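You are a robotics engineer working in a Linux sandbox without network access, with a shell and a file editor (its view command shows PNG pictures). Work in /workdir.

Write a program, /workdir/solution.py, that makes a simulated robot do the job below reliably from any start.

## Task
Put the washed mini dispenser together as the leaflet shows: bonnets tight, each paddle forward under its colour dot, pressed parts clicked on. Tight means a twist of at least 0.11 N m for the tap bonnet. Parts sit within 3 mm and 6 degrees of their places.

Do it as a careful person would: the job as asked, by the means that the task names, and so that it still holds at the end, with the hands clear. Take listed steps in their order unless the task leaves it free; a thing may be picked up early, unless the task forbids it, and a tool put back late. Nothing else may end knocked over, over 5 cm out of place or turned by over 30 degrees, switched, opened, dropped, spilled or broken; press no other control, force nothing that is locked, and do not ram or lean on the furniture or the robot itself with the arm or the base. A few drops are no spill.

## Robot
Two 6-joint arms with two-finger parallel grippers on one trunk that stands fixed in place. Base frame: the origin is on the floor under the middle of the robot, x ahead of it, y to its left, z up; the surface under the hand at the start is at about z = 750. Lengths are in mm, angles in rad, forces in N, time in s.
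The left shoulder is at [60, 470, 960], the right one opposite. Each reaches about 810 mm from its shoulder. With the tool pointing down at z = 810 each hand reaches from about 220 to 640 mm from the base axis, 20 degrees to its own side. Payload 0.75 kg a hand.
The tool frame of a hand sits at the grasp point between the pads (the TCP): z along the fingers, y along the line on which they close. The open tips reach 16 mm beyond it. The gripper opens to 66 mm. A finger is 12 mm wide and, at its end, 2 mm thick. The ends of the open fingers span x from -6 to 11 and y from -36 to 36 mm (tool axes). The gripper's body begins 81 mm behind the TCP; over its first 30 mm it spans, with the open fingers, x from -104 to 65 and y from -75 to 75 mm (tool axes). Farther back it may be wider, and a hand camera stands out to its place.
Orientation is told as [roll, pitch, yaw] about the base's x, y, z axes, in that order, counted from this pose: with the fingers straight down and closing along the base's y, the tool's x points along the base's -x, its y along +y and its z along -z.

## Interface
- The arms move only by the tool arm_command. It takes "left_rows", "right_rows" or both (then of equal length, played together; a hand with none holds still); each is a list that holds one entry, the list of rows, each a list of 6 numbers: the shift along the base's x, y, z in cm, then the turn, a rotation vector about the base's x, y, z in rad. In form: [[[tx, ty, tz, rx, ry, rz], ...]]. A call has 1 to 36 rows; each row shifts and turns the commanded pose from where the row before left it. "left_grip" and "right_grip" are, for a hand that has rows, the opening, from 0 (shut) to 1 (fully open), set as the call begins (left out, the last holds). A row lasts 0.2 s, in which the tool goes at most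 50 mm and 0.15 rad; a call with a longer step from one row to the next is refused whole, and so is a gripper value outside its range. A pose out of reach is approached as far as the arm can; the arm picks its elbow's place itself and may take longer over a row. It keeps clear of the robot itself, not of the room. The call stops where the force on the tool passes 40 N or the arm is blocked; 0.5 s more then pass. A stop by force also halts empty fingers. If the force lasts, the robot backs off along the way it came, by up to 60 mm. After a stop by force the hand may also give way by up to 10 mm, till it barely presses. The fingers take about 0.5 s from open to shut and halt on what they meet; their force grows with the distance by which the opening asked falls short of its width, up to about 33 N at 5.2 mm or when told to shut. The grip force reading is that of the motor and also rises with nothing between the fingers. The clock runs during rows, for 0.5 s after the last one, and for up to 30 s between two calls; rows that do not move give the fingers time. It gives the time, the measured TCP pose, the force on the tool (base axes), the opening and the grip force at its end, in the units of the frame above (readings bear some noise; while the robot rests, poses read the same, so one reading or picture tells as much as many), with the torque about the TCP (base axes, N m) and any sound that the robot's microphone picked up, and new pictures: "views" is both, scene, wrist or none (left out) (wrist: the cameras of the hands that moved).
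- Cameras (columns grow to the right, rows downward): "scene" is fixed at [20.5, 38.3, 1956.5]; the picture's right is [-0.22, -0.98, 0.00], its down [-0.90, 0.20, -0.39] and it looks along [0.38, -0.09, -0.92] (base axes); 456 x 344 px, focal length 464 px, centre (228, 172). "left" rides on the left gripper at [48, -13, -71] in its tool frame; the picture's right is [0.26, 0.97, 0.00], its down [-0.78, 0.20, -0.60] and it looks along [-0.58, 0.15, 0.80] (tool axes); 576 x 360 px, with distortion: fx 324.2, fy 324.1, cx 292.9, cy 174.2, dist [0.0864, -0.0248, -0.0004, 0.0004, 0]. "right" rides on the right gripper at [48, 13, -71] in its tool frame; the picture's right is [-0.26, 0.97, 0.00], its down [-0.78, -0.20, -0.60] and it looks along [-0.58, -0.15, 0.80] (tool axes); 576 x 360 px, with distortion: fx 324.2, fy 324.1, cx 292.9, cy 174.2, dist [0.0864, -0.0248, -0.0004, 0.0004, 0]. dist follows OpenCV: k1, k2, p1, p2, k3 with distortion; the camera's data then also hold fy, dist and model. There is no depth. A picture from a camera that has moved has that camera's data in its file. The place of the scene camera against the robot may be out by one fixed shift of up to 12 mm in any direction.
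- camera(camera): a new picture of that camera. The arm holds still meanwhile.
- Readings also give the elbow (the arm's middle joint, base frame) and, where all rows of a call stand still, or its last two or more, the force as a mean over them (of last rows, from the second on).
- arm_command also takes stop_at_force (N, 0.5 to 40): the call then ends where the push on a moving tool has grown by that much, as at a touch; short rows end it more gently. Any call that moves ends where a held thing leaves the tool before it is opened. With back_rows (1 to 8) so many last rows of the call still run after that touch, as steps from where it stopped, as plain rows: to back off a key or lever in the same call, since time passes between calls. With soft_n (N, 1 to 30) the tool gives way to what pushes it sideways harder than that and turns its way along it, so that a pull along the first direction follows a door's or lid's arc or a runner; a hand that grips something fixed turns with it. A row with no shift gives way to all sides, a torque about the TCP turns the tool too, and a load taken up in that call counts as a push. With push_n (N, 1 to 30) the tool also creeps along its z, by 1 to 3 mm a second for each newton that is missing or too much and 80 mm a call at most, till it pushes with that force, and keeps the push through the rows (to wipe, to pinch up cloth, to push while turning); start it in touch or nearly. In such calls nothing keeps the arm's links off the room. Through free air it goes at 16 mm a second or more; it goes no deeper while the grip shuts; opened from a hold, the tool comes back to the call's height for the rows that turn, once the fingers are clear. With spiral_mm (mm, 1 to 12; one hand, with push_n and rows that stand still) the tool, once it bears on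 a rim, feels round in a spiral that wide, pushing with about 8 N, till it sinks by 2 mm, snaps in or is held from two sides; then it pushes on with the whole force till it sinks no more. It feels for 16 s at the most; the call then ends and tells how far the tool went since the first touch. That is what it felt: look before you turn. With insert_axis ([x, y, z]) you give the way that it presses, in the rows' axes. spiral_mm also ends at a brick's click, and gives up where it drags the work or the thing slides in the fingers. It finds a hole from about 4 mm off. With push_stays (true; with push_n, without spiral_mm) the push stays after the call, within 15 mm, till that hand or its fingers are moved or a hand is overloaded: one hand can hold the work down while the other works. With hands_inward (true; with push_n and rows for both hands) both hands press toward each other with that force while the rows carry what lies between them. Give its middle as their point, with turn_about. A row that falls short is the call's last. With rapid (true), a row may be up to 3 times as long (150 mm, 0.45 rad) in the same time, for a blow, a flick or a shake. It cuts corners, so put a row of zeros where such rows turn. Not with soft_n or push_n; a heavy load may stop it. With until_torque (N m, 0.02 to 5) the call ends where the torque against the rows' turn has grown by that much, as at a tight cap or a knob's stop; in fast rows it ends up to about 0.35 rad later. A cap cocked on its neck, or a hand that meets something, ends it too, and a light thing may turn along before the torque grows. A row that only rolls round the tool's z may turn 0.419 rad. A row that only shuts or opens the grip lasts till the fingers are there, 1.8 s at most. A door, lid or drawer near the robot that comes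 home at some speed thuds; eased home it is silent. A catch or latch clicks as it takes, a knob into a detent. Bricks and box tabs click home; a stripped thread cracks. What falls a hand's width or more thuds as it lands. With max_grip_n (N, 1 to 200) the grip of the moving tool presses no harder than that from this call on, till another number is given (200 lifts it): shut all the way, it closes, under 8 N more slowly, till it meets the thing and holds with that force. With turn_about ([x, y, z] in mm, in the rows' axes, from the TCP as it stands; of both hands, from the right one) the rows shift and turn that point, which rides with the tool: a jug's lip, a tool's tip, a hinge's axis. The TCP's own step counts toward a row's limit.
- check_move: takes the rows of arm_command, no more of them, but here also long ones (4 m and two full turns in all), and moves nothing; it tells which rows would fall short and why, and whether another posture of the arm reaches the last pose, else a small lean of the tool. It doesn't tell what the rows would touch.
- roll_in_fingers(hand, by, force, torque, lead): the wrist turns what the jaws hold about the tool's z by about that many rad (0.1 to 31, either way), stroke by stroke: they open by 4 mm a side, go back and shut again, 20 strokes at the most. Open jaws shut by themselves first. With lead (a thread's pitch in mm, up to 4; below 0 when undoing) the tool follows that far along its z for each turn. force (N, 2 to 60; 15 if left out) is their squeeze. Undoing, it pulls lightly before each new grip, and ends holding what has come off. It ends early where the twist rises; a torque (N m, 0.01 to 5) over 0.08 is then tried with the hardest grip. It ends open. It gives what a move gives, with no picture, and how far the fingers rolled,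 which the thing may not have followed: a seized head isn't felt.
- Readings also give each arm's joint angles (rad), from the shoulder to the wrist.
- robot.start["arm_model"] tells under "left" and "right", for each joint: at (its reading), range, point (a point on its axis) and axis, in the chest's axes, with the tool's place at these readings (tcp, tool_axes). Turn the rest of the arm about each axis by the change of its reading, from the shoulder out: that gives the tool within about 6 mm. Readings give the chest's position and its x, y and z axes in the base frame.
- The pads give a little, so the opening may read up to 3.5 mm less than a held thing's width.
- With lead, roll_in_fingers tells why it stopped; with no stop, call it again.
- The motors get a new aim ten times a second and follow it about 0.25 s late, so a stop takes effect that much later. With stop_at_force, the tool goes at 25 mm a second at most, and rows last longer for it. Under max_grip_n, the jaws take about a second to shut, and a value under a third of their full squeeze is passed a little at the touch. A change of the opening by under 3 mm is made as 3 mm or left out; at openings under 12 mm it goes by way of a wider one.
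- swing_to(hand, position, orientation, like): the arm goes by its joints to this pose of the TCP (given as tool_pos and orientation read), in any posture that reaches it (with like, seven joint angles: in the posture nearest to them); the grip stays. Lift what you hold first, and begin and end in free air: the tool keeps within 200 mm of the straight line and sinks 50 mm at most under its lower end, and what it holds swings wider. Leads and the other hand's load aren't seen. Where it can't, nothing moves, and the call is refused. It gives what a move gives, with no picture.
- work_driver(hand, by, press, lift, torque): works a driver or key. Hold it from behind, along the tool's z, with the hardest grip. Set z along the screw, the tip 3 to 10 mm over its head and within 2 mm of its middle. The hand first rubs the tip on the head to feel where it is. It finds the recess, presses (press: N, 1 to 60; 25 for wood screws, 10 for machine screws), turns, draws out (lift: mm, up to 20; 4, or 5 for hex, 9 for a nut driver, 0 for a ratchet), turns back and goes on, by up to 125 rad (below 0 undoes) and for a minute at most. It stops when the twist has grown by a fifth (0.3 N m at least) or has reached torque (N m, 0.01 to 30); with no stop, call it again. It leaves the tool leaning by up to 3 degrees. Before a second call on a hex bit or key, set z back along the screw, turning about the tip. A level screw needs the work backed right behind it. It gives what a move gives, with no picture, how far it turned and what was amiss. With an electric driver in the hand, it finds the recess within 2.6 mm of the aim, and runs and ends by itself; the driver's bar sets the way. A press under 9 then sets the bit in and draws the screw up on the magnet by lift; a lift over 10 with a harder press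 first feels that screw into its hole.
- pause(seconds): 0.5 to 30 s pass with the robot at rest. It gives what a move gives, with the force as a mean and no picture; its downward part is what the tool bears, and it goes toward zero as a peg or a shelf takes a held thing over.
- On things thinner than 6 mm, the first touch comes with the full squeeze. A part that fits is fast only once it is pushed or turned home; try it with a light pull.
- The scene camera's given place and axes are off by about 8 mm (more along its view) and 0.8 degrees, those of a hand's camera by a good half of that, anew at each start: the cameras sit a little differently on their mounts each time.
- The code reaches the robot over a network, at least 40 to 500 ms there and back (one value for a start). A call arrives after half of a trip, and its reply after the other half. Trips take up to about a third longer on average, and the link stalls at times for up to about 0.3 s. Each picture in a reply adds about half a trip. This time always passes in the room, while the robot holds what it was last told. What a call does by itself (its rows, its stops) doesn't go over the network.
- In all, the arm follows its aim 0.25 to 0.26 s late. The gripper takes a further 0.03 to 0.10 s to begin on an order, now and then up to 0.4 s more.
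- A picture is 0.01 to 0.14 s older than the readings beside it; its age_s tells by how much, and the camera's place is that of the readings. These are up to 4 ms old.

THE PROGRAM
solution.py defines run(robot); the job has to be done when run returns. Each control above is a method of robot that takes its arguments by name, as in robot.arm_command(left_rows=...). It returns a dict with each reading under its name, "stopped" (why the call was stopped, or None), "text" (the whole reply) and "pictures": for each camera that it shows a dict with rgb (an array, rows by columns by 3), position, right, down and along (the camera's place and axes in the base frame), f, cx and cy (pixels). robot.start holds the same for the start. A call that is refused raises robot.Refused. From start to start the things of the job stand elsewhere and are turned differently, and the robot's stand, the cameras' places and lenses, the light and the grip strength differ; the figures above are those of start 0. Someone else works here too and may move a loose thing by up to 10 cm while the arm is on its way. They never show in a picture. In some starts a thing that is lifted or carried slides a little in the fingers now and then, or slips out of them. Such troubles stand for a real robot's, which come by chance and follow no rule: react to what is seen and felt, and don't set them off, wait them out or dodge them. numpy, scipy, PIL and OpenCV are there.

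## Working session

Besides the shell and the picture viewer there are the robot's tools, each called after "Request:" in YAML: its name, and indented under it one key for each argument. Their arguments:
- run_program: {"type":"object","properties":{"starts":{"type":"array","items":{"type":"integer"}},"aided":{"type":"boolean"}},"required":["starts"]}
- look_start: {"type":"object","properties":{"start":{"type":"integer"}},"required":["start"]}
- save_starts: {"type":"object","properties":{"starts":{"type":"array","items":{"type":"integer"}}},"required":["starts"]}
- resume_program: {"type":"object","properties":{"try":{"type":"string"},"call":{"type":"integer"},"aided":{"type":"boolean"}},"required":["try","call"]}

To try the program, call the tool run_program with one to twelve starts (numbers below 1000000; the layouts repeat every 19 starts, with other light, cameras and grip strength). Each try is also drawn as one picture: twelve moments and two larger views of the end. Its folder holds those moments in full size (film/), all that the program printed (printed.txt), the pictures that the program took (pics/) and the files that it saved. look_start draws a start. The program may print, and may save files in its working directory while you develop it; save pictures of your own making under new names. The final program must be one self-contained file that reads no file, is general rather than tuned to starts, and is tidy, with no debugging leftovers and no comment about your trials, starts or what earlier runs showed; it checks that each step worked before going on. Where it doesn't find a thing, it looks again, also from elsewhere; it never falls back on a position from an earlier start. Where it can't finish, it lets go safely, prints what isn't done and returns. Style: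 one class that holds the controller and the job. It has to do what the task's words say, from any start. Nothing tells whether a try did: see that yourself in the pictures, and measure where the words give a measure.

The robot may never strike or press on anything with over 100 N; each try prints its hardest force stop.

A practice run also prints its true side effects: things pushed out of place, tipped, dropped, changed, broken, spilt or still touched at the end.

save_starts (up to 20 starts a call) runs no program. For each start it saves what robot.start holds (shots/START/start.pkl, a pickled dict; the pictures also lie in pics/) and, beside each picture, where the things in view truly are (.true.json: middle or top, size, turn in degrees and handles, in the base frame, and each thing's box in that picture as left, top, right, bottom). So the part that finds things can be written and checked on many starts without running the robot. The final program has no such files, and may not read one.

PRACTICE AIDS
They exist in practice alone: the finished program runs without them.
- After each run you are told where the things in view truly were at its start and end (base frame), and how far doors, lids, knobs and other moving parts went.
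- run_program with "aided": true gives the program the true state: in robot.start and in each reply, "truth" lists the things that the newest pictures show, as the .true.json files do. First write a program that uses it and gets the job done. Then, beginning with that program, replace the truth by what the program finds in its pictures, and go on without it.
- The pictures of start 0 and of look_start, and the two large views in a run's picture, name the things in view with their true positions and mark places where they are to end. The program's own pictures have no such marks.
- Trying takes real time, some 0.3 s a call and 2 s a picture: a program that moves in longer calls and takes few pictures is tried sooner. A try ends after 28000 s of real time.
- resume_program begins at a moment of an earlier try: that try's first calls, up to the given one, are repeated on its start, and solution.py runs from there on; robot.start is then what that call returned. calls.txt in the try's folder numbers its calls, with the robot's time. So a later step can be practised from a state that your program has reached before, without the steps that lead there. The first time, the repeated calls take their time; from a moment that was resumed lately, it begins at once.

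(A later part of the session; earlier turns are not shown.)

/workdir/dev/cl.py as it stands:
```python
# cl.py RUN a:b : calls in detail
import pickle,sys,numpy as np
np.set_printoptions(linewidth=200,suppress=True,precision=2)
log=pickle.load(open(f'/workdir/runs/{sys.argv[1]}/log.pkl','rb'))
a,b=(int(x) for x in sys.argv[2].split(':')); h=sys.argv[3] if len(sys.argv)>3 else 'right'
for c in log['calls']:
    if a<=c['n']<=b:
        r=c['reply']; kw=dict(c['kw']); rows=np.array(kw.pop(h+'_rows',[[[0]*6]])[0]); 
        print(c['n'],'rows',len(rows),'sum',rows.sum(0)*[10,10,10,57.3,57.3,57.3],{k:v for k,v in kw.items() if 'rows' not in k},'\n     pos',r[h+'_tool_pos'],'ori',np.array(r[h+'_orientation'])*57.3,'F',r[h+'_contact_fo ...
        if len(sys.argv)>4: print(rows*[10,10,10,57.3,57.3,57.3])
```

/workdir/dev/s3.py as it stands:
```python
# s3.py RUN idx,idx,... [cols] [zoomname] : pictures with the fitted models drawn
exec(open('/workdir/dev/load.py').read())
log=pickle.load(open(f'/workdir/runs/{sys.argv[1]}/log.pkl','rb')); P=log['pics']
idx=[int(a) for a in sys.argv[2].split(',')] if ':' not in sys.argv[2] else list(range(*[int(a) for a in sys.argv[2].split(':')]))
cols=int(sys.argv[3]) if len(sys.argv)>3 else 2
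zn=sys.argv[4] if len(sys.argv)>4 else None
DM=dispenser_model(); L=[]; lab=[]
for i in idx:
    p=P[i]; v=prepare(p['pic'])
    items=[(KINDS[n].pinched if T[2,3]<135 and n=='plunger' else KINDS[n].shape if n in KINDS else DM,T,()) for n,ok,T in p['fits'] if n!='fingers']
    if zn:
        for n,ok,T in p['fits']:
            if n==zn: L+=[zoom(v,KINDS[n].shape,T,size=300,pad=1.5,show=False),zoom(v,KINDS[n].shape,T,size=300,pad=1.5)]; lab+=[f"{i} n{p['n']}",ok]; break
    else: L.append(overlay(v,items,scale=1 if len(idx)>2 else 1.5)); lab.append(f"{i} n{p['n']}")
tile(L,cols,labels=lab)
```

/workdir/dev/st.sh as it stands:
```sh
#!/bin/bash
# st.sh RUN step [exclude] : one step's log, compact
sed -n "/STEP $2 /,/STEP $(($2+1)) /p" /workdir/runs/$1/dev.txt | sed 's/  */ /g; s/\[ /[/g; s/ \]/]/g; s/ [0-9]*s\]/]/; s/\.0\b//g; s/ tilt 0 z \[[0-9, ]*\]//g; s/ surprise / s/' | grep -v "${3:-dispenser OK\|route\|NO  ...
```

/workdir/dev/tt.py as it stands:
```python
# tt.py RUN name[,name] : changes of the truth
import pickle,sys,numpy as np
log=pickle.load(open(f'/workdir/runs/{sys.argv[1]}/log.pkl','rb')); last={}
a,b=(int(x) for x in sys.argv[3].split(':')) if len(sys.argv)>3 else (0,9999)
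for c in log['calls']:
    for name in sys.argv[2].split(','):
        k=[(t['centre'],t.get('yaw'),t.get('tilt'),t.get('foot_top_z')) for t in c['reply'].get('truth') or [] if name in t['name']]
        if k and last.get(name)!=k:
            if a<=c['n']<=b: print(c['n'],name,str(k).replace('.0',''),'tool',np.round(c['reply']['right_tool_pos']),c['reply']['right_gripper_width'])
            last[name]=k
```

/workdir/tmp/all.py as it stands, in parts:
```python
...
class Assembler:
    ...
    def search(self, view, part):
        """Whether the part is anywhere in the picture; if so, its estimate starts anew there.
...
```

View /workdir/tmp/a.png

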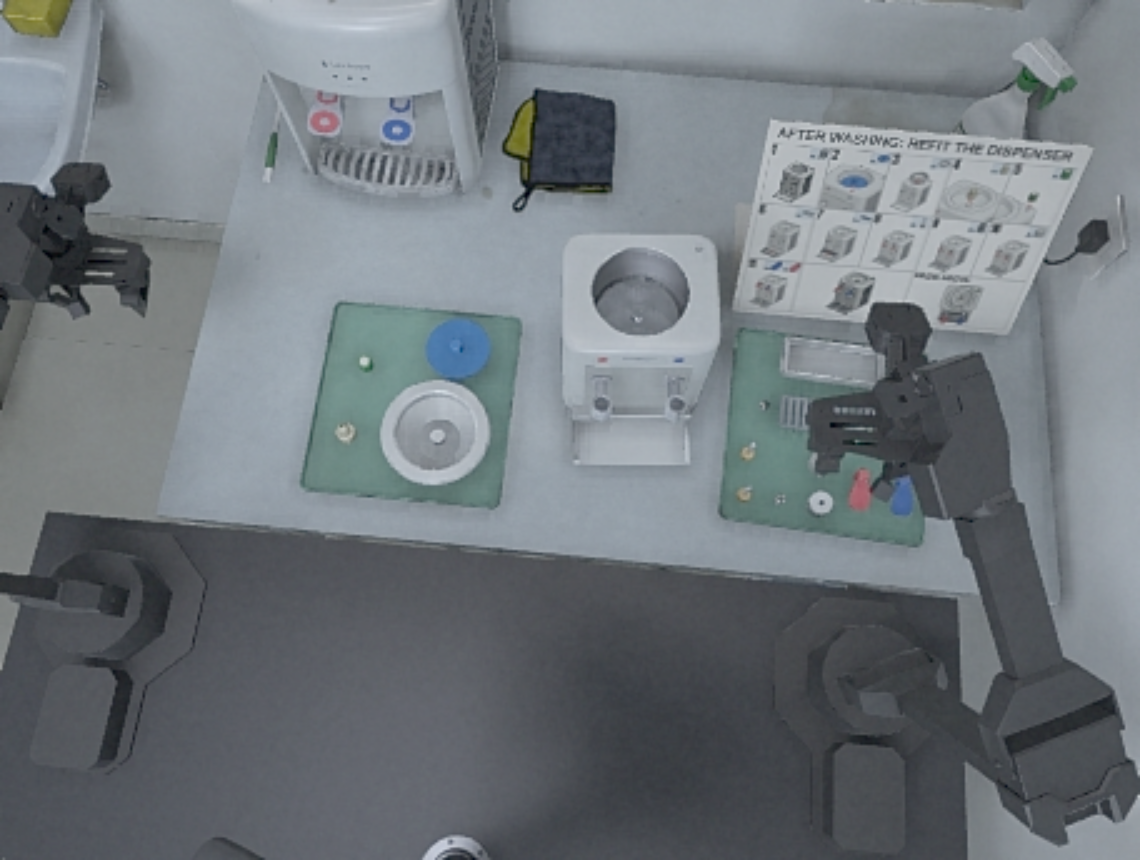

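```bash
cd /workdir && python3 dev/cl.py 036_start148 216:218 right 1 | cut -c1-250 | head -60; grep "route" runs/036_start148/dev.txt | sed -n '/\[21[0-9] /p'; python3 dev/cl.py 034_start108 239:241 right 1 | cut -c1-250 | head -60;  python3 dev/tt.py 034_start108 "grille,mini disp,pan" 236:244
```

```text
216 rows 1 sum [0. 0. 0. 0. 0. 0.] {'views': 'wrist'} 
     pos [426.0, -452.4, 818.5] ori [-2.12 -3.38 -2.92] F [4.2, 0.5, -5.2] w 6.7 q [0.072, 0.293, 2.065, -0.065, 0.731, 0.169] None None
[[0. 0. 0. 0. 0. 0.]]
217 rows 36 sum [-174.31  306.04  -40.95   -8.49    0.29  127.44] {} 
     pos [257.9, -147.2, 791.6] ori [ -3.27   0.8  124.51] F [1.4, 1.4, 3.8] w 6.7 q [1.04, 0.391, 2.023, -0.059, 0.682, -1.089] None None
[[  1.66   0.63  -2.11  -0.01   0.01   0.13]
 [  0.41  18.91  22.93   0.1   -0.06   0.02]
 [ -2.11  18.8   23.39   0.12  -0.06   0.01]
 [ -4.65  18.38  23.75   0.14  -0.05   0.  ]
 [ -7.17  17.66  23.99   0.16  -0.05  -0.  ]
 [ -9.62  16.64  24.1    0.18  -0.04  -0.  ]
 [ -4.23   8.83   4.07  -0.47   0.13   7.47]
 [ -4.5    8.67   4.07  -0.47   0.11   7.47]
 [ -4.76   8.51   4.06  -0.47   0.08   7.47]
 [ -5.02   8.33   4.05  -0.47   0.06   7.48]
 [ -5.27   8.15   4.04  -0.47   0.04   7.48]
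 [ -5.51   7.96   4.03  -0.47   0.01   7.48]
 [ -5.75   7.76   4.02  -0.46  -0.01   7.49]
 [ -5.98   7.55   4.01  -0.46  -0.04   7.49]
 [ -6.2    7.33   3.99  -0.45  -0.06   7.49]
 [ -6.41   7.11   3.98  -0.45  -0.08   7.5 ]
 [ -6.62   6.88   3.97  -0.44  -0.11   7.5 ]
 [ -6.81   6.64   3.96  -0.43  -0.13   7.5 ]
 [ -7.     6.39   3.94  -0.42  -0.15   7.51]
 [ -7.18   6.14   3.93  -0.41  -0.18   7.51]
 [ -7.35   5.89   3.91  -0.4   -0.2    7.51]
 [ -7.51   5.62   3.9   -0.39  -0.22   7.52]
 [ -7.66   5.35   3.88  -0.37  -0.25   7.52]
 [  0.04  -1.32 -12.76  -1.45   1.23  -0.21]
 [  0.85  16.68 -25.57  -0.09  -0.01  -0.09]
 [ -1.41  15.58 -26.14  -0.07  -0.    -0.05]
 [ -3.56  14.29 -26.56  -0.05   0.    -0.02]
 [ -5.58  12.83 -26.82  -0.04   0.02   0.01]
 [ -7.46  11.21 -26.94  -0.02   0.03   0.03]
 [ -9.18   9.45 -26.9   -0.     0.06   0.05]
 [-10.71   7.58 -26.72   0.01   0.08   0.07]
 [ -7.09   3.61 -15.88   0.02   0.06   0.05]
 [ -3.46   1.44  -7.36   0.01   0.03   0.02]
 [ -1.51   0.57  -3.14   0.     0.02   0.01]
 [  0.     0.     0.     0.     0.     0.  ]
 [  0.     0.     0.     0.     0.     0.  ]]
218 rows 10 sum [  1.97   2.63 -14.08   0.57  -0.05  -0.26] {} 
     pos [258.7, -145.2, 779.3] ori [ -3.61   0.29 124.74] F [-0.7, -2.6, 7.9] w 6.7 q [1.038, 0.424, 2.023, -0.054, 0.642, -1.096] None None
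[[ 0.34  0.47 -2.34  0.1  -0.01 -0.04]
 [ 0.34  0.46 -2.34  0.09 -0.01 -0.04]
 [ 0.33  0.45 -2.35  0.09 -0.01 -0.04]
 [ 0.32  0.43 -2.35  0.09 -0.01 -0.04]
 [ 0.32  0.42 -2.35  0.09 -0.01 -0.04]
 [ 0.19  0.24 -1.41  0.06 -0.01 -0.03]
 [ 0.09  0.11 -0.66  0.03 -0.   -0.01]
 [ 0.04  0.05 -0.28  0.01 -0.   -0.01]
 [ 0.    0.    0.    0.    0.    0.  ]
 [ 0.    0.    0.    0.    0.    0.  ]]
[216 797s] route 40 4 279 [20.    6.01]
239 rows 1 sum [0. 0. 0. 0. 0. 0.] {'views': 'wrist'} 
     pos [464.2, -435.2, 820.0] ori [-1.83  0.29  1.89] F [2.8, 0.3, -5.4] w 6.9 q [0.101, 0.415, 1.843, -0.04, 0.892, 0.093] None None
[[0. 0. 0. 0. 0. 0.]]
240 rows 24 sum [-189.14  356.08  -41.04    1.     -2.14   -9.98] {} 
     pos [280.2, -83.1, 794.1] ori [-1.43 -4.07 -8.31] F [-3.3, -8.4, 2.4] w 6.9 q [1.087, 0.565, 1.682, -0.096, 0.895, 1.293] None None
[[ -3.11   0.38  -4.56  -0.11   0.83   0.03]
 [-13.73  23.99  13.19   0.12   0.04  -0.  ]
 [-15.61  22.3   12.51   0.11   0.05  -0.  ]
 [-17.28  20.46  11.81   0.1    0.06   0.  ]
 [-18.73  18.48  11.08   0.09   0.06   0.  ]
 [-12.45  19.49  -4.56  -0.14  -0.54  -1.45]
 [-13.64  18.38  -4.48  -0.05  -0.56  -1.43]
 [-14.73  17.2   -4.4    0.05  -0.58  -1.41]
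 [-15.72  15.96  -4.32   0.14  -0.58  -1.39]
 [-16.62  14.65  -4.24   0.24  -0.56  -1.36]
 [-17.41  13.29  -4.16   0.33  -0.54  -1.34]
 [-18.09  11.88  -4.07   0.42  -0.5   -1.32]
 [  0.69   1.04  -5.47  -0.68   0.81  -0.17]
 [  1.16  29.12   1.41   0.02   0.04  -0.01]
 [ -1.76  29.39   0.76   0.02   0.04  -0.  ]
 [ -4.71  29.37   0.12   0.02   0.04  -0.  ]
 [ -7.64  29.04  -0.51   0.02   0.04   0.  ]
 [-10.55  28.41  -1.12   0.02   0.04   0.01]
 [  5.75   7.27 -24.67   0.13  -0.19  -0.07]
 [  3.1    3.75 -15.14   0.08  -0.1   -0.03]
 [  1.36   1.59  -7.15   0.04  -0.04  -0.01]
 [  0.56   0.65  -3.08   0.02  -0.02  -0.01]
 [  0.     0.     0.     0.     0.     0.  ]
 [  0.     0.     0.     0.     0.     0.  ]]
241 rows 11 sum [ -3.99  -1.79 -18.13  -0.99   0.5    0.37] {} 
     pos [277.6, -81.4, 779.9] ori [-1.6  -4.07 -7.96] F [-2.4, -4.3, 5.8] w 6.9 q [1.094, 0.599, 1.681, -0.099, 0.867, 1.299] None None
[[-0.55 -0.21 -2.59 -0.14  0.07  0.05]
 [-0.56 -0.23 -2.59 -0.14  0.07  0.05]
 [-0.56 -0.24 -2.59 -0.14  0.07  0.05]
 [-0.57 -0.26 -2.59 -0.14  0.07  0.05]
 [-0.58 -0.27 -2.59 -0.14  0.07  0.05]
 [-0.58 -0.28 -2.59 -0.14  0.07  0.05]
 [-0.35 -0.18 -1.55 -0.08  0.04  0.03]
 [-0.17 -0.08 -0.72 -0.04  0.02  0.01]
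 [-0.07 -0.04 -0.31 -0.02  0.01  0.01]
 [ 0.    0.    0.    0.    0.    0.  ]
 [ 0.    0.    0.    0.    0.    0.  ]]
238 grille [([476, -435, 802], -90, 3, [793, 810])] tool [ 464. -435.  820.] 6.9
239 grille [([476, -435, 802], -90, 3, [794, 810])] tool [ 464. -435.  820.] 6.9
240 grille [([289, -83, 774], -101, 17, [760, 788])] tool [280. -83. 794.] 6.9
241 grille [([287, -81, 761], -101, 11, [750, 773])] tool [278. -81. 780.] 6.9
242 grille [([288, -82, 757], -100, 0, [750, 764])] tool [277. -82. 772.] 6.9
243 grille [([289, -83, 757], -100, 0, [750, 764])] tool [278. -82. 772.] 6.9
244 grille [([288, -82, 757], -100, 0, [750, 764])] tool [277. -82. 772.] 21.9
```

```bash
cd /workdir && dev/st.sh 036_start148 5 "dispenser OK\|route\|NO None\|spot \|plan .* None" | cut -c1-180 | sed -n '/^\[250\]/,$p' | head -60; python3 dev/tt.py 036_start148 "grille,spring" 240:400;  dev/st.sh 036_start142 5 "dispenser OK\|route\|NO None\|spot \|plan .* None" | cut -c1-220 | sed -n '/^\[324\]/,$p' | head -30
```

```text
[250] plan right grille lean 28 here -0.1 there -1.6 q [0.99 0.4 2.09 -0.92 0.46 1.68]
[250] plan right grille lean 28 here 0.9 there -1.6 q [0.99 0.4 2.09 -0.92 0.46 1.68]
[250] plan right grille lean 0 here -2.3 there -1 q [1.04 0.45 2.01 -0.05 0.65 -1.1]
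[250] relay right -inf -3.106812888891045 [-205. 10. 0.] -55
[250] take right grille -3.3 lean 0 here -2.3 there -1 q [1.04 0.45 2.01 -0.05 0.65 -1.1]
[252] pic 67 right grille NO share 0.47 n 426 s2.2 step [-0.52 -1.27 -2.29 0.48 0. 0.15]
[252] pic 67 right grille NO share 0.48 n 427 s1.3 step [-0.23 -2.28 -1.49 0.09 -0.64 1.26]
[252] pic 67 right grille NO share 0.39 n 418 s1.3 step [-1.96 -4.67 -4.67 0.15 -1.68 2.67]
[264] pic 73 right plunger OK share 0.96 n 53 s0.5 step [0.24 0.29 -0. 0.01 0.04 0.01]
[264] pic 73 right spring OK share 0.88 n 24 s0.3 step [0.05 0.06 -0.01 0.02 0.01 -0.01]
[264] pic 73 right spring OK share 0.94 n 31 s0.5 step [-0.14 -0.02 0.02 0.01 -0.14 -0.14]
[264] pic 73 right bonnet OK share 0.94 n 86 s0.3 step [-0.03 0.04 -0.03 0. -0. -0.01]
[264] pic 73 right bonnet OK share 0.92 n 100 s0.4 step [-0.03 -0.01 0.08 -0.04 0.04 0.01]
[264] pic 73 right red paddle OK share 0.93 n 111 s0.6 step [0.02 0.02 -0.21 0.18 -0.14 0.01]
[264] pic 73 right blue paddle OK share 0.89 n 104 s0.5 step [0.02 0.05 0.02 -0.07 0.18 0.08]
[266] pic 74 right spring OK share 0.90 n 41 s1 step [-0.25 0.24 0.65 -0.09 -0.13 -0.03]
[266] pic 74 right bonnet OK share 0.95 n 81 s0.9 step [-0.2 0.12 -0.11 0.01 -0.01 -0.03]
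[266] pic 74 right red paddle OK share 0.90 n 99 s1.5 step [-0.21 0.14 -0.33 -0.01 0.19 0.05]
[266] pic 74 right blue paddle OK share 0.89 n 99 s0.6 step [0.05 0. -0.25 0.06 -0.06 -0.02]
[268] pic 75 right plunger OK share 0.96 n 48 s0.6 step [0.08 -0.44 0.17 0.05 0.01 -0.01]
[268] pic 75 right plunger OK share 0.96 n 51 s0.5 step [-0. -0.12 -0.07 -0.02 -0.04 -0.02]
[268] pic 75 right spring OK share 0.73 n 22 s0.3 step [-0.02 -0.07 0.05 0. 0.02 0.03]
[268] pic 75 right spring OK share 0.74 n 27 s0.2 step [-0. -0.04 0.04 0.06 0. 0.]
[268] pic 75 right bonnet OK share 1.00 n 76 s0.4 step [-0.01 -0.07 -0.12 0.02 0.01 0.02]
[268] pic 75 right bonnet OK share 1.00 n 87 s0.7 step [0.01 -0.09 -0.04 0.01 -0. 0.01]
[268] pic 75 right blue paddle OK share 0.90 n 103 s1 step [0.04 -0.18 0.12 0.1 -0.06 0.03]
[270] pic 76 right plunger OK share 0.96 n 50 s1.2 step [-0.19 0.67 0.11 -0.02 -0.01 0.]
[270] pic 76 right plunger OK share 0.98 n 54 s0.7 step [0.12 0.05 0.8 0.18 -0.09 -0.06]
[270] pic 76 right spring OK share 0.75 n 24 s0.4 step [0.06 0.03 0.07 0.07 -0.03 -0.05]
[270] pic 76 right spring OK share 0.91 n 32 s0.4 step [0.06 -0.02 0.08 -0.01 0.1 0.09]
[270] pic 76 right bonnet OK share 0.96 n 74 s0.5 step [-0. 0.05 0.16 -0.03 0. -0.01]
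[270] pic 76 right bonnet OK share 0.96 n 91 s0.3 step [0.03 -0.01 0.06 -0.02 0.01 0.02]
[270] pic 76 right red paddle OK share 0.79 n 98 s1.2 step [-0.02 0.03 0.23 0. -0.04 0.]
[272] pic 77 right spring OK share 0.84 n 25 s1.9 step [1.05 0.52 -0.78 0.05 0.12 0.09]
[274] pic 78 right spring OK share 0.91 n 32 s1.9 step [-0.44 -0.97 -0.42 0.05 -0.02 -0.]
[276] pic 79 right spring OK share 0.70 n 27 s0.8 step [-0.24 -0.44 0.07 0.06 -0.05 -0.02]
[276] pic 79 right bonnet OK share 0.93 n 95 s2.3 step [0.34 0.31 0.92 -0.02 0. 0.04]
[280] pic 81 right plunger OK share 0.99 n 76 s0.4 step [-0.11 0.15 -0.28 -0.07 -0.01 -0.01]
[309] FAILED 5
[310] LEFT ['grille', 'plunger', 'plunger', 'spring', 'spring', 'bonnet', 'bonnet', 'red paddle', 'blue paddle']
240 grille [([270, -163, 761], 35, 3, [750, 772])] tool [ 269. -156.  782.] 20.7
287 spring [([305, -385, 763], -93, 0, [754, 772])] tool [ 309. -461. 1086.] 65.9
297 spring [([447, -361, 763], -158, 0, [754, 772])] tool [ 308. -461. 1088.] 65.9
302 grille [([270, -163, 761], 35, 3, [750, 772]), ([782, 252, 778], -92, 0, [776, 779])] tool [ 308. -461. 1089.] 65.9
304 grille [([270, -163, 761], 35, 3, [750, 772])] tool [ 308. -460. 1089.] 65.9
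[324] pic 83 right pan OK share 0.74 n 333 s1.4 step [-1.02 -0.69 -1.15 -0.35 -0.31 0.3]
[324] pic 83 right pan OK share 0.76 n 333 s0.9 step [-0.95 -0.71 -1.05 -0.49 -0.42 0.35]
[324] pic 83 right pan OK share 0.73 n 349 s1.5 step [1.65 3.3 0.69 -5.09 1.19 1.52]
[324] misfit pan [-4.52 -0.36 -0.26 -0.36 -0.09 -0.42] True <[375, -97, 770] yaw -91> <[464, -97, 870] yaw -91>
[324] tool merit 1.5746637278336981 [1.19 0.63 1.8 -0.95 0.8 2.1] 38.00000000000001
[326] push in 2 [-4.47 2.65 -0.46 0.03 0.17 0.45] <[375, -97, 770] yaw -91> <[464, -97, 870] yaw -91> F [-9. -8.2 3.7] w 0 q3 1.80 lag [-18. 18. -8. -10. -3. -1.] Tz 0.07 
[327] push in 6 [-4.16 2.73 -0.86 0.3 0.32 0.28] <[375, -97, 770] yaw -91> <[464, -97, 870] yaw -91> F [-8.8 4.2 -0.9] w 0 q3 1.80 lag [-27. -2. -3. -17. 7. -1.] Tz -0.12 
[329] pic 84 right grille OK share 0.74 n 269 s2.3 step [-1.83 -0.91 -1.87 -0.96 -0.36 -0.17]
[329] pic 84 right pan OK share 0.75 n 333 s1.3 step [0.39 -0.05 -0.1 0.23 -0.19 0.32]
[329] pic 84 right pan OK share 0.73 n 332 s1 step [1.42 -0.33 -0.35 0.26 -0.32 0.33]
[329] pic 84 right pan OK share 0.79 n 359 s1.7 step [2.94 4.21 1.51 -4.41 2.64 1.93]
[329] misfit pan [-4.91 -0.45 -0.21 -0.36 0.09 -0.63] True <[375, -97, 770] yaw -91> <[464, -97, 870] yaw -91>
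[329] tool merit 1.0492456793571516 [1.19 0.63 1.8 -0.95 0.8 2.1] 38.00000000000001
[331] push in 2 [-4.47 0.47 -1.57 -0.23 0.39 0.43] <[375, -97, 770] yaw -91> <[464, -97, 870] yaw -91> F [-10.3 -8.1 3.2] w 0 q3 1.80 lag [-16. 18. -13. -12. -1. 3.] Tz -0.1 
[332] push in 6 [-3.58 0.6 -1.22 0.07 0.36 0.05] <[375, -97, 770] yaw -91> <[464, -97, 870] yaw -91> F [-11.4 -3.9 -1.6] w 0 q3 1.80 lag [-24. -1. -13. -19. 8. 2.] Tz 0.06 
[334] pic 85 right pan OK share 0.82 n 329 s1.4 step [-0.26 -0.78 -1.8 -0.26 -0.37 0.25]
[334] pic 85 right pan OK share 0.78 n 329 s1 step [-0.34 -0.73 -1.93 -0.37 -0.38 0.38]
[334] pic 85 right pan OK share 0.77 n 363 s1.6 step [3.05 3.16 -0.76 -5.17 0.77 1.5]
[334] misfit pan [-4.14 0.35 -0.15 -0.24 -0.06 -0.45] True <[375, -97, 770] yaw -91> <[464, -97, 870] yaw -91>
[334] tool merit 1.985101875559905 [1.19 0.63 1.8 -0.95 0.8 2.1] 38.00000000000001
[336] push in 2 [-4.01 0.7 -1.11 -0.34 0.35 0.48] <[375, -97, 770] yaw -91> <[464, -97, 870] yaw -91> F [-9.2 -8.4 3.4] w 0 q3 1.80 lag [-15. 18. -11. -13. -3. 7.] Tz -0.08 
[337] push in 6 [-3.22 0.77 -0.83 -0. 0.36 0.01] <[375, -97, 770] yaw -91> <[464, -97, 870] yaw -91> F [-11.6 0.2 -0.7] w 0 q3 1.80 lag [-24. -2. -11. -21. 2. 5.] Tz -0.12 
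[339] pic 86 right grille OK share 0.79 n 270 s1.7 step [-0.77 -0.76 -1.94 -0.53 -0.51 -0.05]
[339] pic 86 right pan OK share 0.77 n 331 s1.3 step [0.24 -0.08 -0.17 0.11 -0.08 0.35]
[339] pic 86 right pan OK share 0.75 n 329 s0.5 step [0.41 -0.14 0.03 0.09 -0. 0.44]
[339] pic 86 right pan NO share 0.68 n 366 s2.5 step [0.33 4.72 -9.44 -2.71 4.17 1.55]
[339] misfit pan [-3.97 0.17 -0.15 -0.29 -0.06 -0.66] True <[375, -97, 770] yaw -91> <[464, -97, 870] yaw -91>
[339] tool merit 2.038859488505966 [1.19 0.63 1.8 -0.95 0.8 2.1] 38.00000000000001
[341] push in 2 [-3.12 1.07 0.4 -0.02 0.39 0.33] <[375, -97, 770] yaw -91> <[464, -97, 870] yaw -91> F [-9.5 -7. 3.1] w 0 q3 1.80 lag [-13. 22. -11. -15. -1. 7.] Tz -0.09 
[342] push in 6 [-3.18 0.94 -1.28 0.44 0.33 -0.3] <[375, -97, 770] yaw -91> <[464, -97, 870] yaw -91> F [-11.8 0.8 4.2] w 0 q3 1.80 lag [-23. 16. -5. -18. 10. -6.] Tz 0.04 
```

```bash
cd /workdir && python3 dev/s3.py 036_start142 74,75,81,82,83,84 2; grep -h "misfit pan" runs/036_*/dev.txt runs/034_*/dev.txt | grep -v "start142" | sed 's/  */ /g' | cut -c1-150 | awk '{print}' | grep -v "^\[3[2-9]. " | head -70; dev/st.sh 036_start142 5 "route\|NO None\|spot \|plan .* None" | grep "dispenser" | cut -c1-150 | head -40
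```

```text
[243 819s] misfit pan [-26.78 -1.81 -0.62 0.27 0.18 0.11] False <[383.0, -92.0, 770.0] yaw -90.0 tilt 0 z [758.0, 782.0]> <[501.0, -90.0, 870.0] yaw -
[251 858s] misfit pan [-0.28 -1.25 -0.04 -0.8 0.55 -0.28] False <[412.0, -90.0, 770.0] yaw -90.0 tilt 0 z [758.0, 782.0]> <[501.0, -90.0, 870.0] yaw -
[291 989s] misfit pan [-0.55 -0.56 -0.52 -0.34 0.22 -0.1 ] True <[411.0, -90.0, 770.0] yaw -90.0 tilt 0 z [758.0, 782.0]> <[501.0, -90.0, 870.0] yaw -
[585 2544s] misfit pan [-0.7 -0.75 -0.34 -0.32 0.26 -0.18] True <[410.0, -91.0, 770.0] yaw -90.0 tilt 0 z [758.0, 782.0]> <[500.0, -90.0, 870.0] yaw -
[191 778s] misfit pan [-25.26 2.9 5.01 0.4 -3.54 0.12] False <[352.0, 7.0, 775.0] yaw -94.0 tilt 3 z [758.0, 791.0]> <[466.0, -3.0, 870.0] yaw -94.0 t
[197 814s] misfit pan [-0.88 0.69 -0.27 -0.28 0.1 0.34] False <[377.0, 3.0, 770.0] yaw -94.0 tilt 0 z [758.0, 782.0]> <[466.0, -3.0, 870.0] yaw -94.0 
[241 1003s] misfit pan [-1.69 1.16 -0.38 0.13 0.23 -0.16] True <[377.0, 4.0, 770.0] yaw -95.0 tilt 0 z [758.0, 782.0]> <[466.0, -3.0, 870.0] yaw -94.0
[581 2975s] misfit pan [-1.77 0.75 -0.69 0.08 0.25 -0.23] True <[374.0, 0.0, 770.0] yaw -93.0 tilt 0 z [758.0, 782.0]> <[464.0, -5.0, 870.0] yaw -93.0
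[222 862s] misfit pan [-26.02 0.38 -0.31 0.44 -0.11 0.4 ] False <[439.0, -145.0, 770.0] yaw -89.0 tilt 0 z [758.0, 782.0]> <[554.0, -144.0, 870.0] yaw
[229 901s] misfit pan [-0.77 0.06 0.03 -1.1 0.59 -0.53] False <[465.0, -145.0, 770.0] yaw -89.0 tilt 0 z [758.0, 782.0]> <[554.0, -144.0, 870.0] yaw -
[268 1050s] misfit pan [-0.81 0.34 -0.11 -0.99 0.59 -0.54] True <[464.0, -145.0, 770.0] yaw -89.0 tilt 0 z [758.0, 782.0]> <[554.0, -144.0, 870.0] yaw
[224 807s] misfit pan [-23.78 2.58 4.18 0.11 -3.51 0.85] False <[346.0, -56.0, 775.0] yaw -87.0 tilt 3 z [758.0, 791.0]> <[459.0, -53.0, 870.0] yaw -8
[229 832s] misfit pan [-0.79 0.97 -0.22 -0.07 0.19 -0.03] False <[370.0, -56.0, 770.0] yaw -87.0 tilt 0 z [758.0, 782.0]> <[459.0, -53.0, 870.0] yaw -
[278 996s] misfit pan [-1.34 0.79 -0.4 0.16 0. 0.01] True <[370.0, -56.0, 770.0] yaw -87.0 tilt 0 z [758.0, 782.0]> <[459.0, -53.0, 870.0] yaw -87.0 t
[605 2701s] misfit pan [-0.64 0.12 -0.32 -0.03 0.24 -0.26] True <[369.0, -53.0, 770.0] yaw -89.0 tilt 0 z [758.0, 782.0]> <[457.0, -51.0, 870.0] yaw -
[284 1077s] misfit pan [-26.08 0.99 -0.26 0.35 -0.2 0.35] False <[404.0, 24.0, 770.0] yaw -97.0 tilt 0 z [758.0, 782.0]> <[518.0, 9.0, 870.0] yaw -97.
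[289 1106s] misfit pan [ 1.37 0.77 -0.72 -0.69 -0.05 0.23] False <[430.0, 21.0, 770.0] yaw -97.0 tilt 0 z [758.0, 782.0]> <[518.0, 9.0, 870.0] yaw -97
[630 2870s] misfit pan [-0.33 0.72 -0.72 -0.56 0.02 0.09] True <[428.0, 20.0, 770.0] yaw -97.0 tilt 0 z [758.0, 782.0]> <[516.0, 8.0, 870.0] yaw -97.0
[216 824s] misfit pan [-27.41 0.7 0.71 0.35 -0.26 0.59] False <[349.0, -96.0, 770.0] yaw -91.0 tilt 0 z [758.0, 782.0]> <[464.0, -97.0, 870.0] yaw -91
[222 859s] misfit pan [-3.76 2.39 -0.13 -0.15 -0.17 -0.35] False <[375.0, -95.0, 770.0] yaw -91.0 tilt 0 z [758.0, 782.0]> <[464.0, -97.0, 870.0] yaw 
[229 888s] misfit pan [-1.16 -1.39 0.58 -1.28 0.73 -0.4 ] False <[375.0, -95.0, 770.0] yaw -91.0 tilt 0 z [758.0, 782.0]> <[464.0, -97.0, 870.0] yaw -
[319 1196s] misfit pan [-4.61 -1.12 0.29 -2.07 0.45 -0.37] True <[374.0, -97.0, 770.0] yaw -91.0 tilt 0 z [758.0, 782.0]> <[464.0, -97.0, 870.0] yaw -
[175 660s] misfit pan [-26.84 0.59 0.06 0.18 -0.2 0.71] False <[343.0, -6.0, 770.0] yaw -86.0 tilt 0 z [758.0, 782.0]> <[458.0, 2.0, 870.0] yaw -87.0 
[181 688s] misfit pan [-0.96 1.5 -0.13 -0.21 0.04 -0.28] False <[369.0, -3.0, 770.0] yaw -87.0 tilt 0 z [758.0, 782.0]> <[458.0, 2.0, 870.0] yaw -87.0
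[218 840s] misfit pan [-25.38 -0.55 -0.22 0.3 -0.26 -0.18] False <[336.0, -91.0, 770.0] yaw -90.0 tilt 0 z [758.0, 782.0]> <[450.0, -90.0, 870.0] yaw 
[223 868s] misfit pan [-2.83 -0.85 5.77 -7.24 0.18 -0.38] False <[362.0, -90.0, 770.0] yaw -90.0 tilt 0 z [758.0, 782.0]> <[451.0, -90.0, 870.0] yaw -
[228 888s] misfit pan [-1.66 1.34 -0.4 -0.11 0.01 0.84] False <[362.0, -90.0, 770.0] yaw -90.0 tilt 0 z [758.0, 782.0]> <[451.0, -90.0, 870.0] yaw -90
[284 1092s] misfit pan [-1.31 0.9 -0.35 0.13 0.11 0.1 ] True <[362.0, -89.0, 770.0] yaw -90.0 tilt 0 z [758.0, 782.0]> <[451.0, -90.0, 870.0] yaw -90.
[632 2941s] misfit pan [-1.22 0.06 -0.51 0.07 0.2 0.08] True <[355.0, -87.0, 770.0] yaw -91.0 tilt 0 z [758.0, 782.0]> <[445.0, -88.0, 870.0] yaw -91.
[222 788s] misfit pan [-27.3 0.61 -0.15 0.24 -0.22 0.43] False <[435.0, -89.0, 770.0] yaw -90.0 tilt 0 z [758.0, 782.0]> <[551.0, -90.0, 870.0] yaw -9
[228 821s] misfit pan [-1.35 0.87 -0.23 -0.29 0.1 0.07] False <[462.0, -89.0, 770.0] yaw -90.0 tilt 0 z [758.0, 782.0]> <[551.0, -90.0, 870.0] yaw -90
[276 983s] misfit pan [-1.44 0.72 -0.26 0. 0.12 0.04] True <[461.0, -89.0, 770.0] yaw -90.0 tilt 0 z [758.0, 782.0]> <[551.0, -90.0, 870.0] yaw -90.0 
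[615 2787s] misfit pan [-0.69 0.65 -0.53 -0.06 0.14 0.01] True <[460.0, -93.0, 770.0] yaw -89.0 tilt 0 z [758.0, 782.0]> <[549.0, -92.0, 870.0] yaw -8
[201 730s] misfit pan [-25.56 -1.1 -0.49 0.14 0.01 0.01] False <[349.0, -172.0, 770.0] yaw -85.0 tilt 0 z [758.0, 782.0]> <[463.0, -161.0, 870.0] yaw 
[207 762s] misfit pan [-1.11 0.25 -0.2 0.37 0.11 -0.27] False <[375.0, -169.0, 770.0] yaw -85.0 tilt 0 z [758.0, 782.0]> <[463.0, -161.0, 870.0] yaw -
[221 835s] misfit pan [-25.75 1.71 0.31 0.29 -0.12 0.41] False <[386.0, -39.0, 770.0] yaw -90.0 tilt 0 z [758.0, 782.0]> <[501.0, -40.0, 870.0] yaw -9
[226 865s] misfit pan [ 0.44 1.91 3.15 -5.98 -0.48 0.6 ] False <[412.0, -40.0, 770.0] yaw -90.0 tilt 0 z [758.0, 782.0]> <[501.0, -40.0, 870.0] yaw -9
[233 892s] misfit pan [-0.73 -0.96 0.1 -0.7 0.47 -0.24] False <[412.0, -40.0, 770.0] yaw -90.0 tilt 0 z [758.0, 782.0]> <[501.0, -40.0, 870.0] yaw -90
[274 1037s] misfit pan [-0.75 -0.25 -0.28 -0.69 0.18 -0.11] True <[411.0, -40.0, 770.0] yaw -90.0 tilt 0 z [758.0, 782.0]> <[501.0, -40.0, 870.0] yaw 
[583 2711s] misfit pan [-0.99 -0.56 -0.13 -0.75 0.27 -0.14] True <[409.0, -45.0, 770.0] yaw -89.0 tilt 0 z [758.0, 782.0]> <[498.0, -42.0, 870.0] yaw 
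[210 603s] misfit pan [-24.4 1.97 3.74 0.3 -3. 0.56] False <[397.0, -146.0, 775.0] yaw -93.0 tilt 3 z [758.0, 791.0]> <[510.0, -156.0, 870.0] yaw -93.
[216 623s] misfit pan [-0.43 0.86 2.12 -5.43 -1.33 3.11] False <[421.0, -151.0, 770.0] yaw -93.0 tilt 0 z [758.0, 782.0]> <[510.0, -156.0, 870.0] yaw 
[223 643s] misfit pan [-0.44 -3.9 2.77 -0.75 -0.08 -0.03] False <[421.0, -151.0, 770.0] yaw -93.0 tilt 0 z [758.0, 782.0]> <[510.0, -156.0, 870.0] yaw
[230 667s] misfit pan [-0.1 -1.59 1.32 -0.77 1.4 -0.41] False <[421.0, -151.0, 770.0] yaw -93.0 tilt 0 z [758.0, 782.0]> <[510.0, -156.0, 870.0] yaw -
[274 780s] misfit pan [-0.07 -0.57 -0.23 -0.3 0.44 -0.16] False <[421.0, -151.0, 770.0] yaw -93.0 tilt 0 z [758.0, 782.0]> <[510.0, -156.0, 870.0] yaw
[641 2658s] misfit pan [-1.3 0.49 -0.68 -0.46 0.14 -0.35] True <[417.0, -132.0, 770.0] yaw -101.0 tilt 0 z [758.0, 782.0]> <[505.0, -150.0, 870.0] yaw
[209 617s] misfit pan [-26.82 -0.95 -0.57 0.42 0.15 -0.26] False <[348.0, -171.0, 770.0] yaw -85.0 tilt 0 z [758.0, 782.0]> <[463.0, -161.0, 870.0] ya
[214 637s] misfit pan [-2.44 0.97 1.45 -1.94 0.52 -0.33] False <[375.0, -169.0, 770.0] yaw -85.0 tilt 0 z [758.0, 782.0]> <[463.0, -161.0, 870.0] yaw 
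[219 650s] misfit pan [-1.13 1.03 0.43 -0.85 0.05 0.11] False <[375.0, -169.0, 770.0] yaw -85.0 tilt 0 z [758.0, 782.0]> <[463.0, -161.0, 870.0] yaw -
[312 974s] misfit pan [-1.6 -0.87 1.24 -1.43 0.5 0.01] True <[375.0, -169.0, 770.0] yaw -85.0 tilt 0 z [758.0, 782.0]> <[463.0, -161.0, 870.0] yaw -85
[234 742s] misfit pan [-26.81 0.82 0.03 0.24 0.01 -0.01] False <[349.0, 1.0, 770.0] yaw -90.0 tilt 0 z [758.0, 782.0]> <[466.0, 0.0, 870.0] yaw -89.0 
[239 763s] misfit pan [ 0.36 0.48 -0.41 -1.52 -0.16 0.87] False <[377.0, 0.0, 770.0] yaw -89.0 tilt 0 z [758.0, 782.0]> <[466.0, 0.0, 870.0] yaw -89.0
[278 868s] misfit pan [ 0.1 0.3 -0.32 -1.21 0.13 -0.02] False <[377.0, 0.0, 770.0] yaw -89.0 tilt 0 z [758.0, 782.0]> <[466.0, 0.0, 870.0] yaw -89.0 t
[608 2642s] misfit pan [-0.24 0.33 -0.1 -1.6 0.28 -0.14] True <[373.0, 3.0, 770.0] yaw -91.0 tilt 0 z [758.0, 782.0]> <[463.0, 1.0, 870.0] yaw -90.0 t
[230 721s] misfit pan [-26.26 -0.86 -0.38 0.12 0.14 0.07] False <[384.0, -90.0, 770.0] yaw -90.0 tilt 0 z [758.0, 782.0]> <[500.0, -90.0, 870.0] yaw -
[236 744s] misfit pan [-1.18 1.86 0.49 -0.54 -0.21 0.14] False <[411.0, -89.0, 770.0] yaw -90.0 tilt 0 z [758.0, 782.0]> <[500.0, -90.0, 870.0] yaw -9
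[274 843s] misfit pan [-0.98 0.7 -0.09 -0.33 -0.02 0.11] False <[411.0, -89.0, 770.0] yaw -90.0 tilt 0 z [758.0, 782.0]> <[500.0, -90.0, 870.0] yaw -9
[605 2596s] misfit pan [-1.16 -0.23 -0.19 -0.4 0.04 0.17] True <[402.0, -91.0, 770.0] yaw -90.0 tilt 0 z [758.0, 782.0]> <[492.0, -91.0, 870.0] yaw -9
[199 576s] misfit pan [-24.83 -0.44 0.02 0.29 -0.34 -0.06] False <[451.0, -160.0, 770.0] yaw -86.0 tilt 0 z [758.0, 782.0]> <[564.0, -151.0, 870.0] ya
[205 599s] misfit pan [-0.65 0.2 -0.23 -0.01 -0.34 0.74] False <[475.0, -158.0, 770.0] yaw -86.0 tilt 0 z [758.0, 782.0]> <[564.0, -151.0, 870.0] yaw 
[245 704s] misfit pan [-1.62 0.16 -0.41 0.12 -0.24 0.29] False <[475.0, -158.0, 770.0] yaw -86.0 tilt 0 z [758.0, 782.0]> <[564.0, -151.0, 870.0] yaw 
[550 2172s] misfit pan [-1.44 -0.62 -0.57 0.05 -0.19 0.27] True <[472.0, -166.0, 770.0] yaw -84.0 tilt 0 z [758.0, 782.0]> <[561.0, -155.0, 870.0] yaw
[284 912s] misfit pan [-25.59 4.08 4.38 0.45 -3.44 -0.06] False <[357.0, 11.0, 775.0] yaw -91.0 tilt 3 z [758.0, 791.0]> <[471.0, 5.0, 870.0] yaw -92.
[290 938s] misfit pan [-1.58 -0.14 0.5 -1.17 0.16 0.36] False <[382.0, 7.0, 770.0] yaw -92.0 tilt 0 z [758.0, 782.0]> <[471.0, 5.0, 870.0] yaw -92.0 t
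[703 2995s] misfit pan [ 0.88 0.54 -3.4 -0.55 0.8 -0.74] True <[371.0, 21.0, 770.0] yaw -96.0 tilt 0 z [758.0, 782.0]> <[461.0, 12.0, 870.0] yaw -96.0
[232 709s] misfit pan [-25.74 -0.96 0.01 0.35 -0.14 0.04] False <[352.0, 4.0, 770.0] yaw -94.0 tilt 0 z [758.0, 782.0]> <[466.0, -3.0, 870.0] yaw -94.
[238 734s] misfit pan [-1.7 0.28 0.31 0.4 0.17 -0. ] False <[377.0, 3.0, 770.0] yaw -94.0 tilt 0 z [758.0, 782.0]> <[466.0, -3.0, 870.0] yaw -94.0 til
[279 843s] misfit pan [-1.45 0.12 0.07 0.28 0.08 0.04] False <[377.0, 3.0, 770.0] yaw -94.0 tilt 0 z [758.0, 782.0]> <[466.0, -3.0, 870.0] yaw -94.0 t
[620 2912s] misfit pan [-1.14 0.02 -0.06 0.07 0.12 -0.05] True <[416.0, 40.0, 770.0] yaw -105.0 tilt 0 z [758.0, 782.0]> <[503.0, 16.0, 870.0] yaw -10
[205 586s] misfit pan [-27.54 -0.31 -0.38 0.2 0.04 0.28] False <[353.0, -168.0, 770.0] yaw -84.0 tilt 0 z [758.0, 782.0]> <[468.0, -156.0, 870.0] yaw 
[291] pic 74 right dispenser OK share 0.79 n 191 s1.3 step [-0.18 1.02 0.23 -0.08 -0.05 0.07]
[291] pic 74 right dispenser OK share 0.81 n 191 s1.1 step [-0.17 1.05 0.54 -0.07 -0.02 0.07]
[291] pic 74 right dispenser OK share 0.82 n 191 s1.1 step [-0.16 1.1 0.61 -0.07 -0.02 0.07]
[293] pic 75 right dispenser OK share 0.91 n 138 s1.3 step [-1.19 0.66 0.28 -0.03 0.09 -0.07]
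[317] pic 81 right dispenser OK share 0.82 n 191 s1 step [0.81 0.38 -0.31 -0.05 0.03 0.06]
[317] pic 81 right dispenser OK share 0.83 n 191 s1 step [0.79 0.35 -0.52 -0.05 -0. 0.07]
[317] pic 81 right dispenser OK share 0.82 n 192 s0.9 step [0.77 0.34 -0.51 -0.05 -0.01 0.08]
[319] pic 82 right dispenser OK share 0.90 n 137 s0.8 step [-0.33 0.15 0.01 -0.01 0.16 -0.14]
```

View /workdir/tmp/a.png

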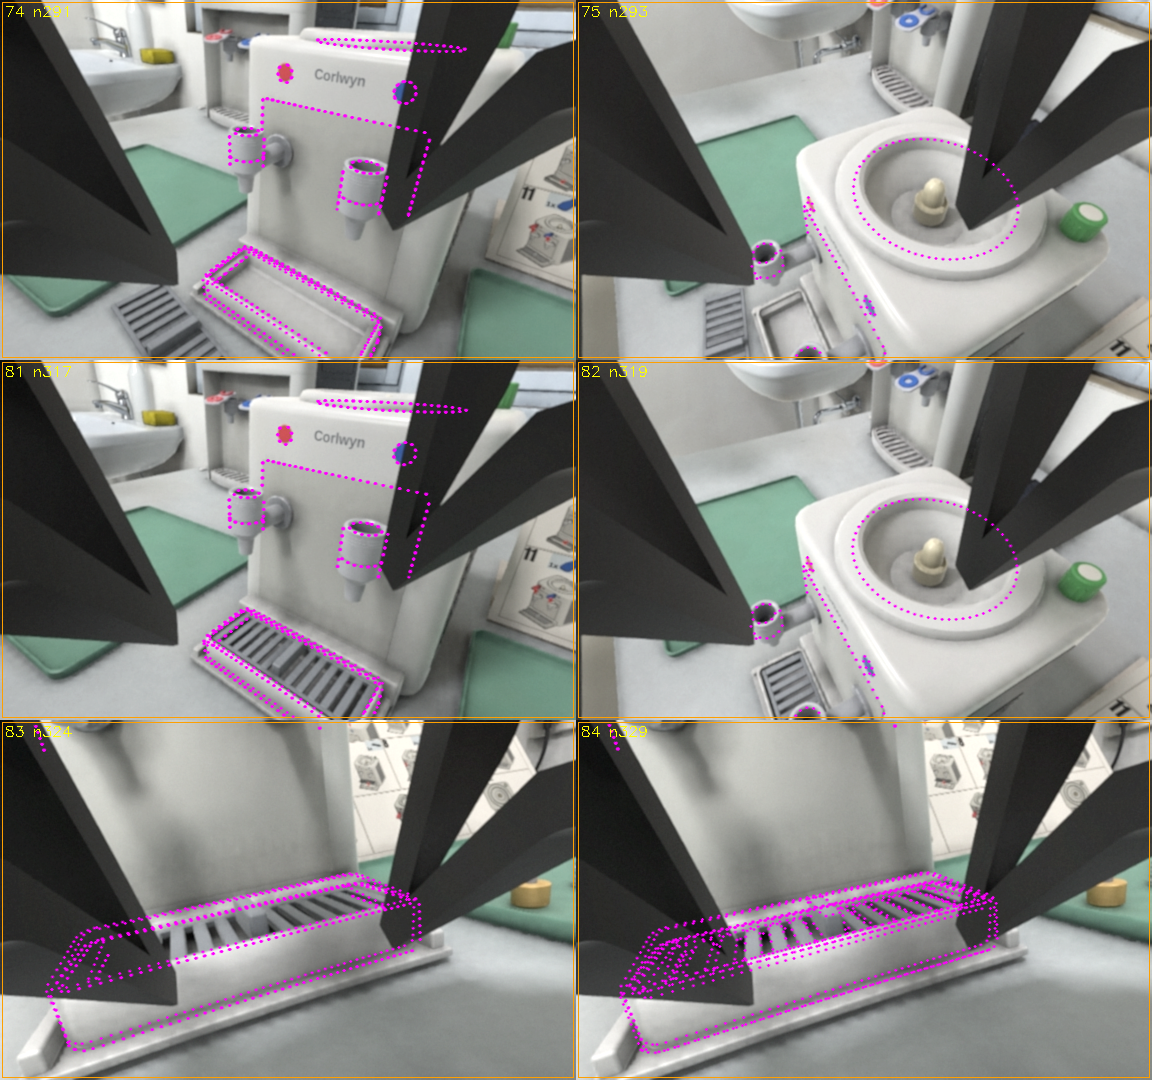

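```bash
cd /workdir && cat > dev/low.py <<'EOF'
# per insertion: number of lowering calls, largest true tilt, settled offset
import re,sys
name=sys.argv[1]
for run in sys.argv[2:]:
    txt=open(f'/workdir/runs/{run}/dev.txt').read(); out=[]
    for p in re.split(r'(?=\[\d+ \d+s\] STEP \d+)',txt)[1:]:
        if name not in p.split('\n')[0]: continue
        for q in p.split('] settled')[1:]:
            L=[l for l in q.split('\n') if '] lower' in l]
            t=[int(m[1]) for l in L for m in [re.search(r'tilt (\d+)',l)] if m]
            out.append(f"{len(L)}/{sum('[' in l.split(' F ')[0].split('lower')[1] for l in L)}:{max(t,default=0)}")
        out.append('|')
    print(run[-3:],' '.join(out),end='   ')
print()
EOF
for n in spring plunger bonnet grille pan paddle baffle collar spike filter; do echo "== $n"; python3 dev/low.py $n $(cd runs; ls -d 034_* 036_*); done
```

```text
== spring
108 4/0:2 | 5/0:6 |   110    111    112 4/0:5 | 5/0:3 5/0:15 |   114 5/0:3 | 5/0:5 |   115 4/0:4 | 5/0:5 |   116 4/0:4 | 5/0:4 |   117 4/0:3 | 4/0:5 |   119    120 4/0:1 | 4/0:2 |   122 6/0:13 | 4/0:5 |   126 9/0:50 | 5/0:5 |   133 5/0:4 | 4/0:4 |   136 3/0:6 | 4/0:4 |   137 4/0:2 7/0:31 8/0:71 | 5/0:5 |   140 4/0:5 | 6/0:5 |   141 8/0:48 | 4/0:5 |   142    143    144 4/0:4 | 5/0:5 5/0:11 |   147 4/0:4 | 4/0:6 |   148    149    151 4/0:6 | 5/0:3 |   
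== plunger
108 3/0:1 | 3/0:2 |   110    111    112 3/0:1 | 2/0:1 |   114 4/0:1 | 3/0:1 |   115 3/0:1 | 4/0:1 |   116 2/0:0 | 3/0:1 |   117 3/0:1 | 3/0:1 |   119 3/0:1 | |   120 3/0:1 | 2/0:1 |   122 2/0:1 | 3/0:1 |   126 3/0:1 | 3/0:1 |   133 4/0:2 | 3/0:1 |   136 3/0:1 | 2/0:1 |   137 3/0:1 | 2/0:1 |   140 4/0:2 | 3/0:1 |   141 2/0:2 | 4/0:1 |   142    143    144 2/0:1 | 3/0:2 |   147 2/0:1 | 2/0:1 |   148    149    151 3/0:1 | 3/0:1 |   
== bonnet
108 2/0:1 | 3/0:2 |   110    111    112 4/0:0 | 2/0:0 |   114 3/0:0 | 4/0:5 |   115 2/0:0 | 12/6:3 3/0:1 |   116 4/0:1 | 3/0:0 |   117 6/2:1 | 2/0:1 |   119    120 3/0:2 | 2/0:1 |   122 2/0:1 | 2/0:1 |   126 6/2:1 | 3/0:1 |   133 2/0:0 | 4/0:1 |   136 3/0:1 | 3/0:1 |   137 13/6:7 0/0:0 0/0:0 0/0:0 0/0:0 10/5:4 8/2:24 |   140 3/0:1 | 3/0:1 |   141 3/0:1 | 2/0:0 |   142    143    144 3/0:1 | 8/4:4 |   147 2/0:1 | 4/0:1 |   148    149    151 2/0:1 | 3/0:1 |   
== grille
108 5/2:2 |   110 0/0:0 |   111    112 1/0:1 |   114 1/0:0 |   115 1/0:0 |   116 6/3:3 |   117 1/0:0 |   119 1/0:1 |   120 1/0:0 |   122 3/0:2 1/0:1 |   126 2/0:2 |   133 1/0:1 |   136 5/2:2 |   137 2/0:1 |   140 6/2:3 |   141 1/0:1 |   142 8/2:7 1/0:3 |   143 |   144 1/0:1 |   147 5/2:2 |   148 |   149    151 2/0:1 |   
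== pan
108 6/0:4 |   110 2/0:0 |   111    112 2/0:1 |   114 2/0:1 |   115 2/0:1 |   116 7/1:5 |   117 2/0:2 |   119 2/0:0 |   120 4/0:4 |   122 1/0:1 |   126 2/0:1 |   133 2/0:1 |   136 6/0:4 |   137 2/0:1 |   140 2/0:11 |   141 2/0:1 |   142 2/0:1 |   143 2/0:1 |   144 2/0:1 |   147 2/0:0 |   148 2/0:1 |   149    151 2/0:1 |   
== paddle
108 0/0:0 6/0:2 | 5/0:1 |   110    111    112 5/0:2 | 5/0:1 |   114 7/0:3 |   115 6/0:2 | 5/0:2 |   116 3/0:1 | 5/0:0 |   117 4/0:1 | |   119    120 5/0:1 | 5/0:2 |   122 4/0:2 | 4/0:2 |   126 13/0:1 | 4/0:1 |   133 4/0:1 | 4/0:1 |   136 6/0:4 | 4/0:1 |   137    140 4/0:2 | 6/0:2 |   141 5/0:1 | 5/0:1 |   142    143    144 4/0:0 | 5/0:1 |   147 4/0:1 | 4/0:1 |   148    149    151 5/0:1 | 4/0:1 |   
== baffle
108 1/0:1 |   110 1/0:2 |   111    112 1/0:1 |   114 4/0:1 |   115 1/0:1 |   116 1/0:1 |   117 2/0:0 |   119 2/0:1 |   120 1/0:2 |   122 1/0:1 |   126 2/0:0 |   133 2/0:1 |   136 1/0:1 |   137 2/0:1 |   140 1/0:1 |   141 1/0:1 |   142 1/0:1 |   143 1/0:1 |   144 2/0:2 |   147 4/0:0 |   148 1/0:1 |   149 |   151 1/0:0 |   
== collar
108 2/0:1 |   110 2/0:0 |   111    112 2/0:1 |   114 2/0:1 |   115 2/0:1 |   116 3/0:0 |   117 2/0:1 |   119 3/0:1 |   120 1/0:0 |   122 1/0:1 |   126 2/0:1 |   133 2/0:1 |   136 2/0:1 |   137 2/0:1 |   140 2/0:0 |   141 2/0:0 |   142 2/0:1 |   143 2/0:0 |   144 3/0:1 |   147 2/0:1 |   148 2/0:1 |   149    151 2/0:1 |   
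== spike
108 4/0:1 |   110 5/0:1 |   111    112 4/0:1 |   114 4/0:1 |   115 4/0:1 |   116 5/0:1 |   117 4/0:1 |   119 5/0:1 |   120 5/0:1 |   122 5/0:2 |   126 6/0:1 |   133 5/0:1 |   136 4/0:1 |   137 4/0:1 |   140 4/0:1 |   141 4/0:0 |   142 4/0:1 |   143 4/0:1 |   144 4/0:1 |   147 5/0:0 |   148 5/0:0 |   149    151 4/0:0 |   
== filter
108 8/0:1 |   110 4/0:0 |   111    112 7/0:2 |   114 8/0:4 |   115 4/0:1 |   116 8/2:3 |   117 5/0:1 |   119 4/0:1 |   120 4/0:5 |   122 4/0:1 |   126 4/0:2 |   133 8/0:2 |   136 7/0:2 |   137 11/2:6 |   140 8/0:1 |   141 4/0:0 |   142 4/0:1 |   143 9/1:10 |   144 4/0:1 |   147 7/0:1 |   148 4/0:1 |   149    151 4/0:1 |   
```

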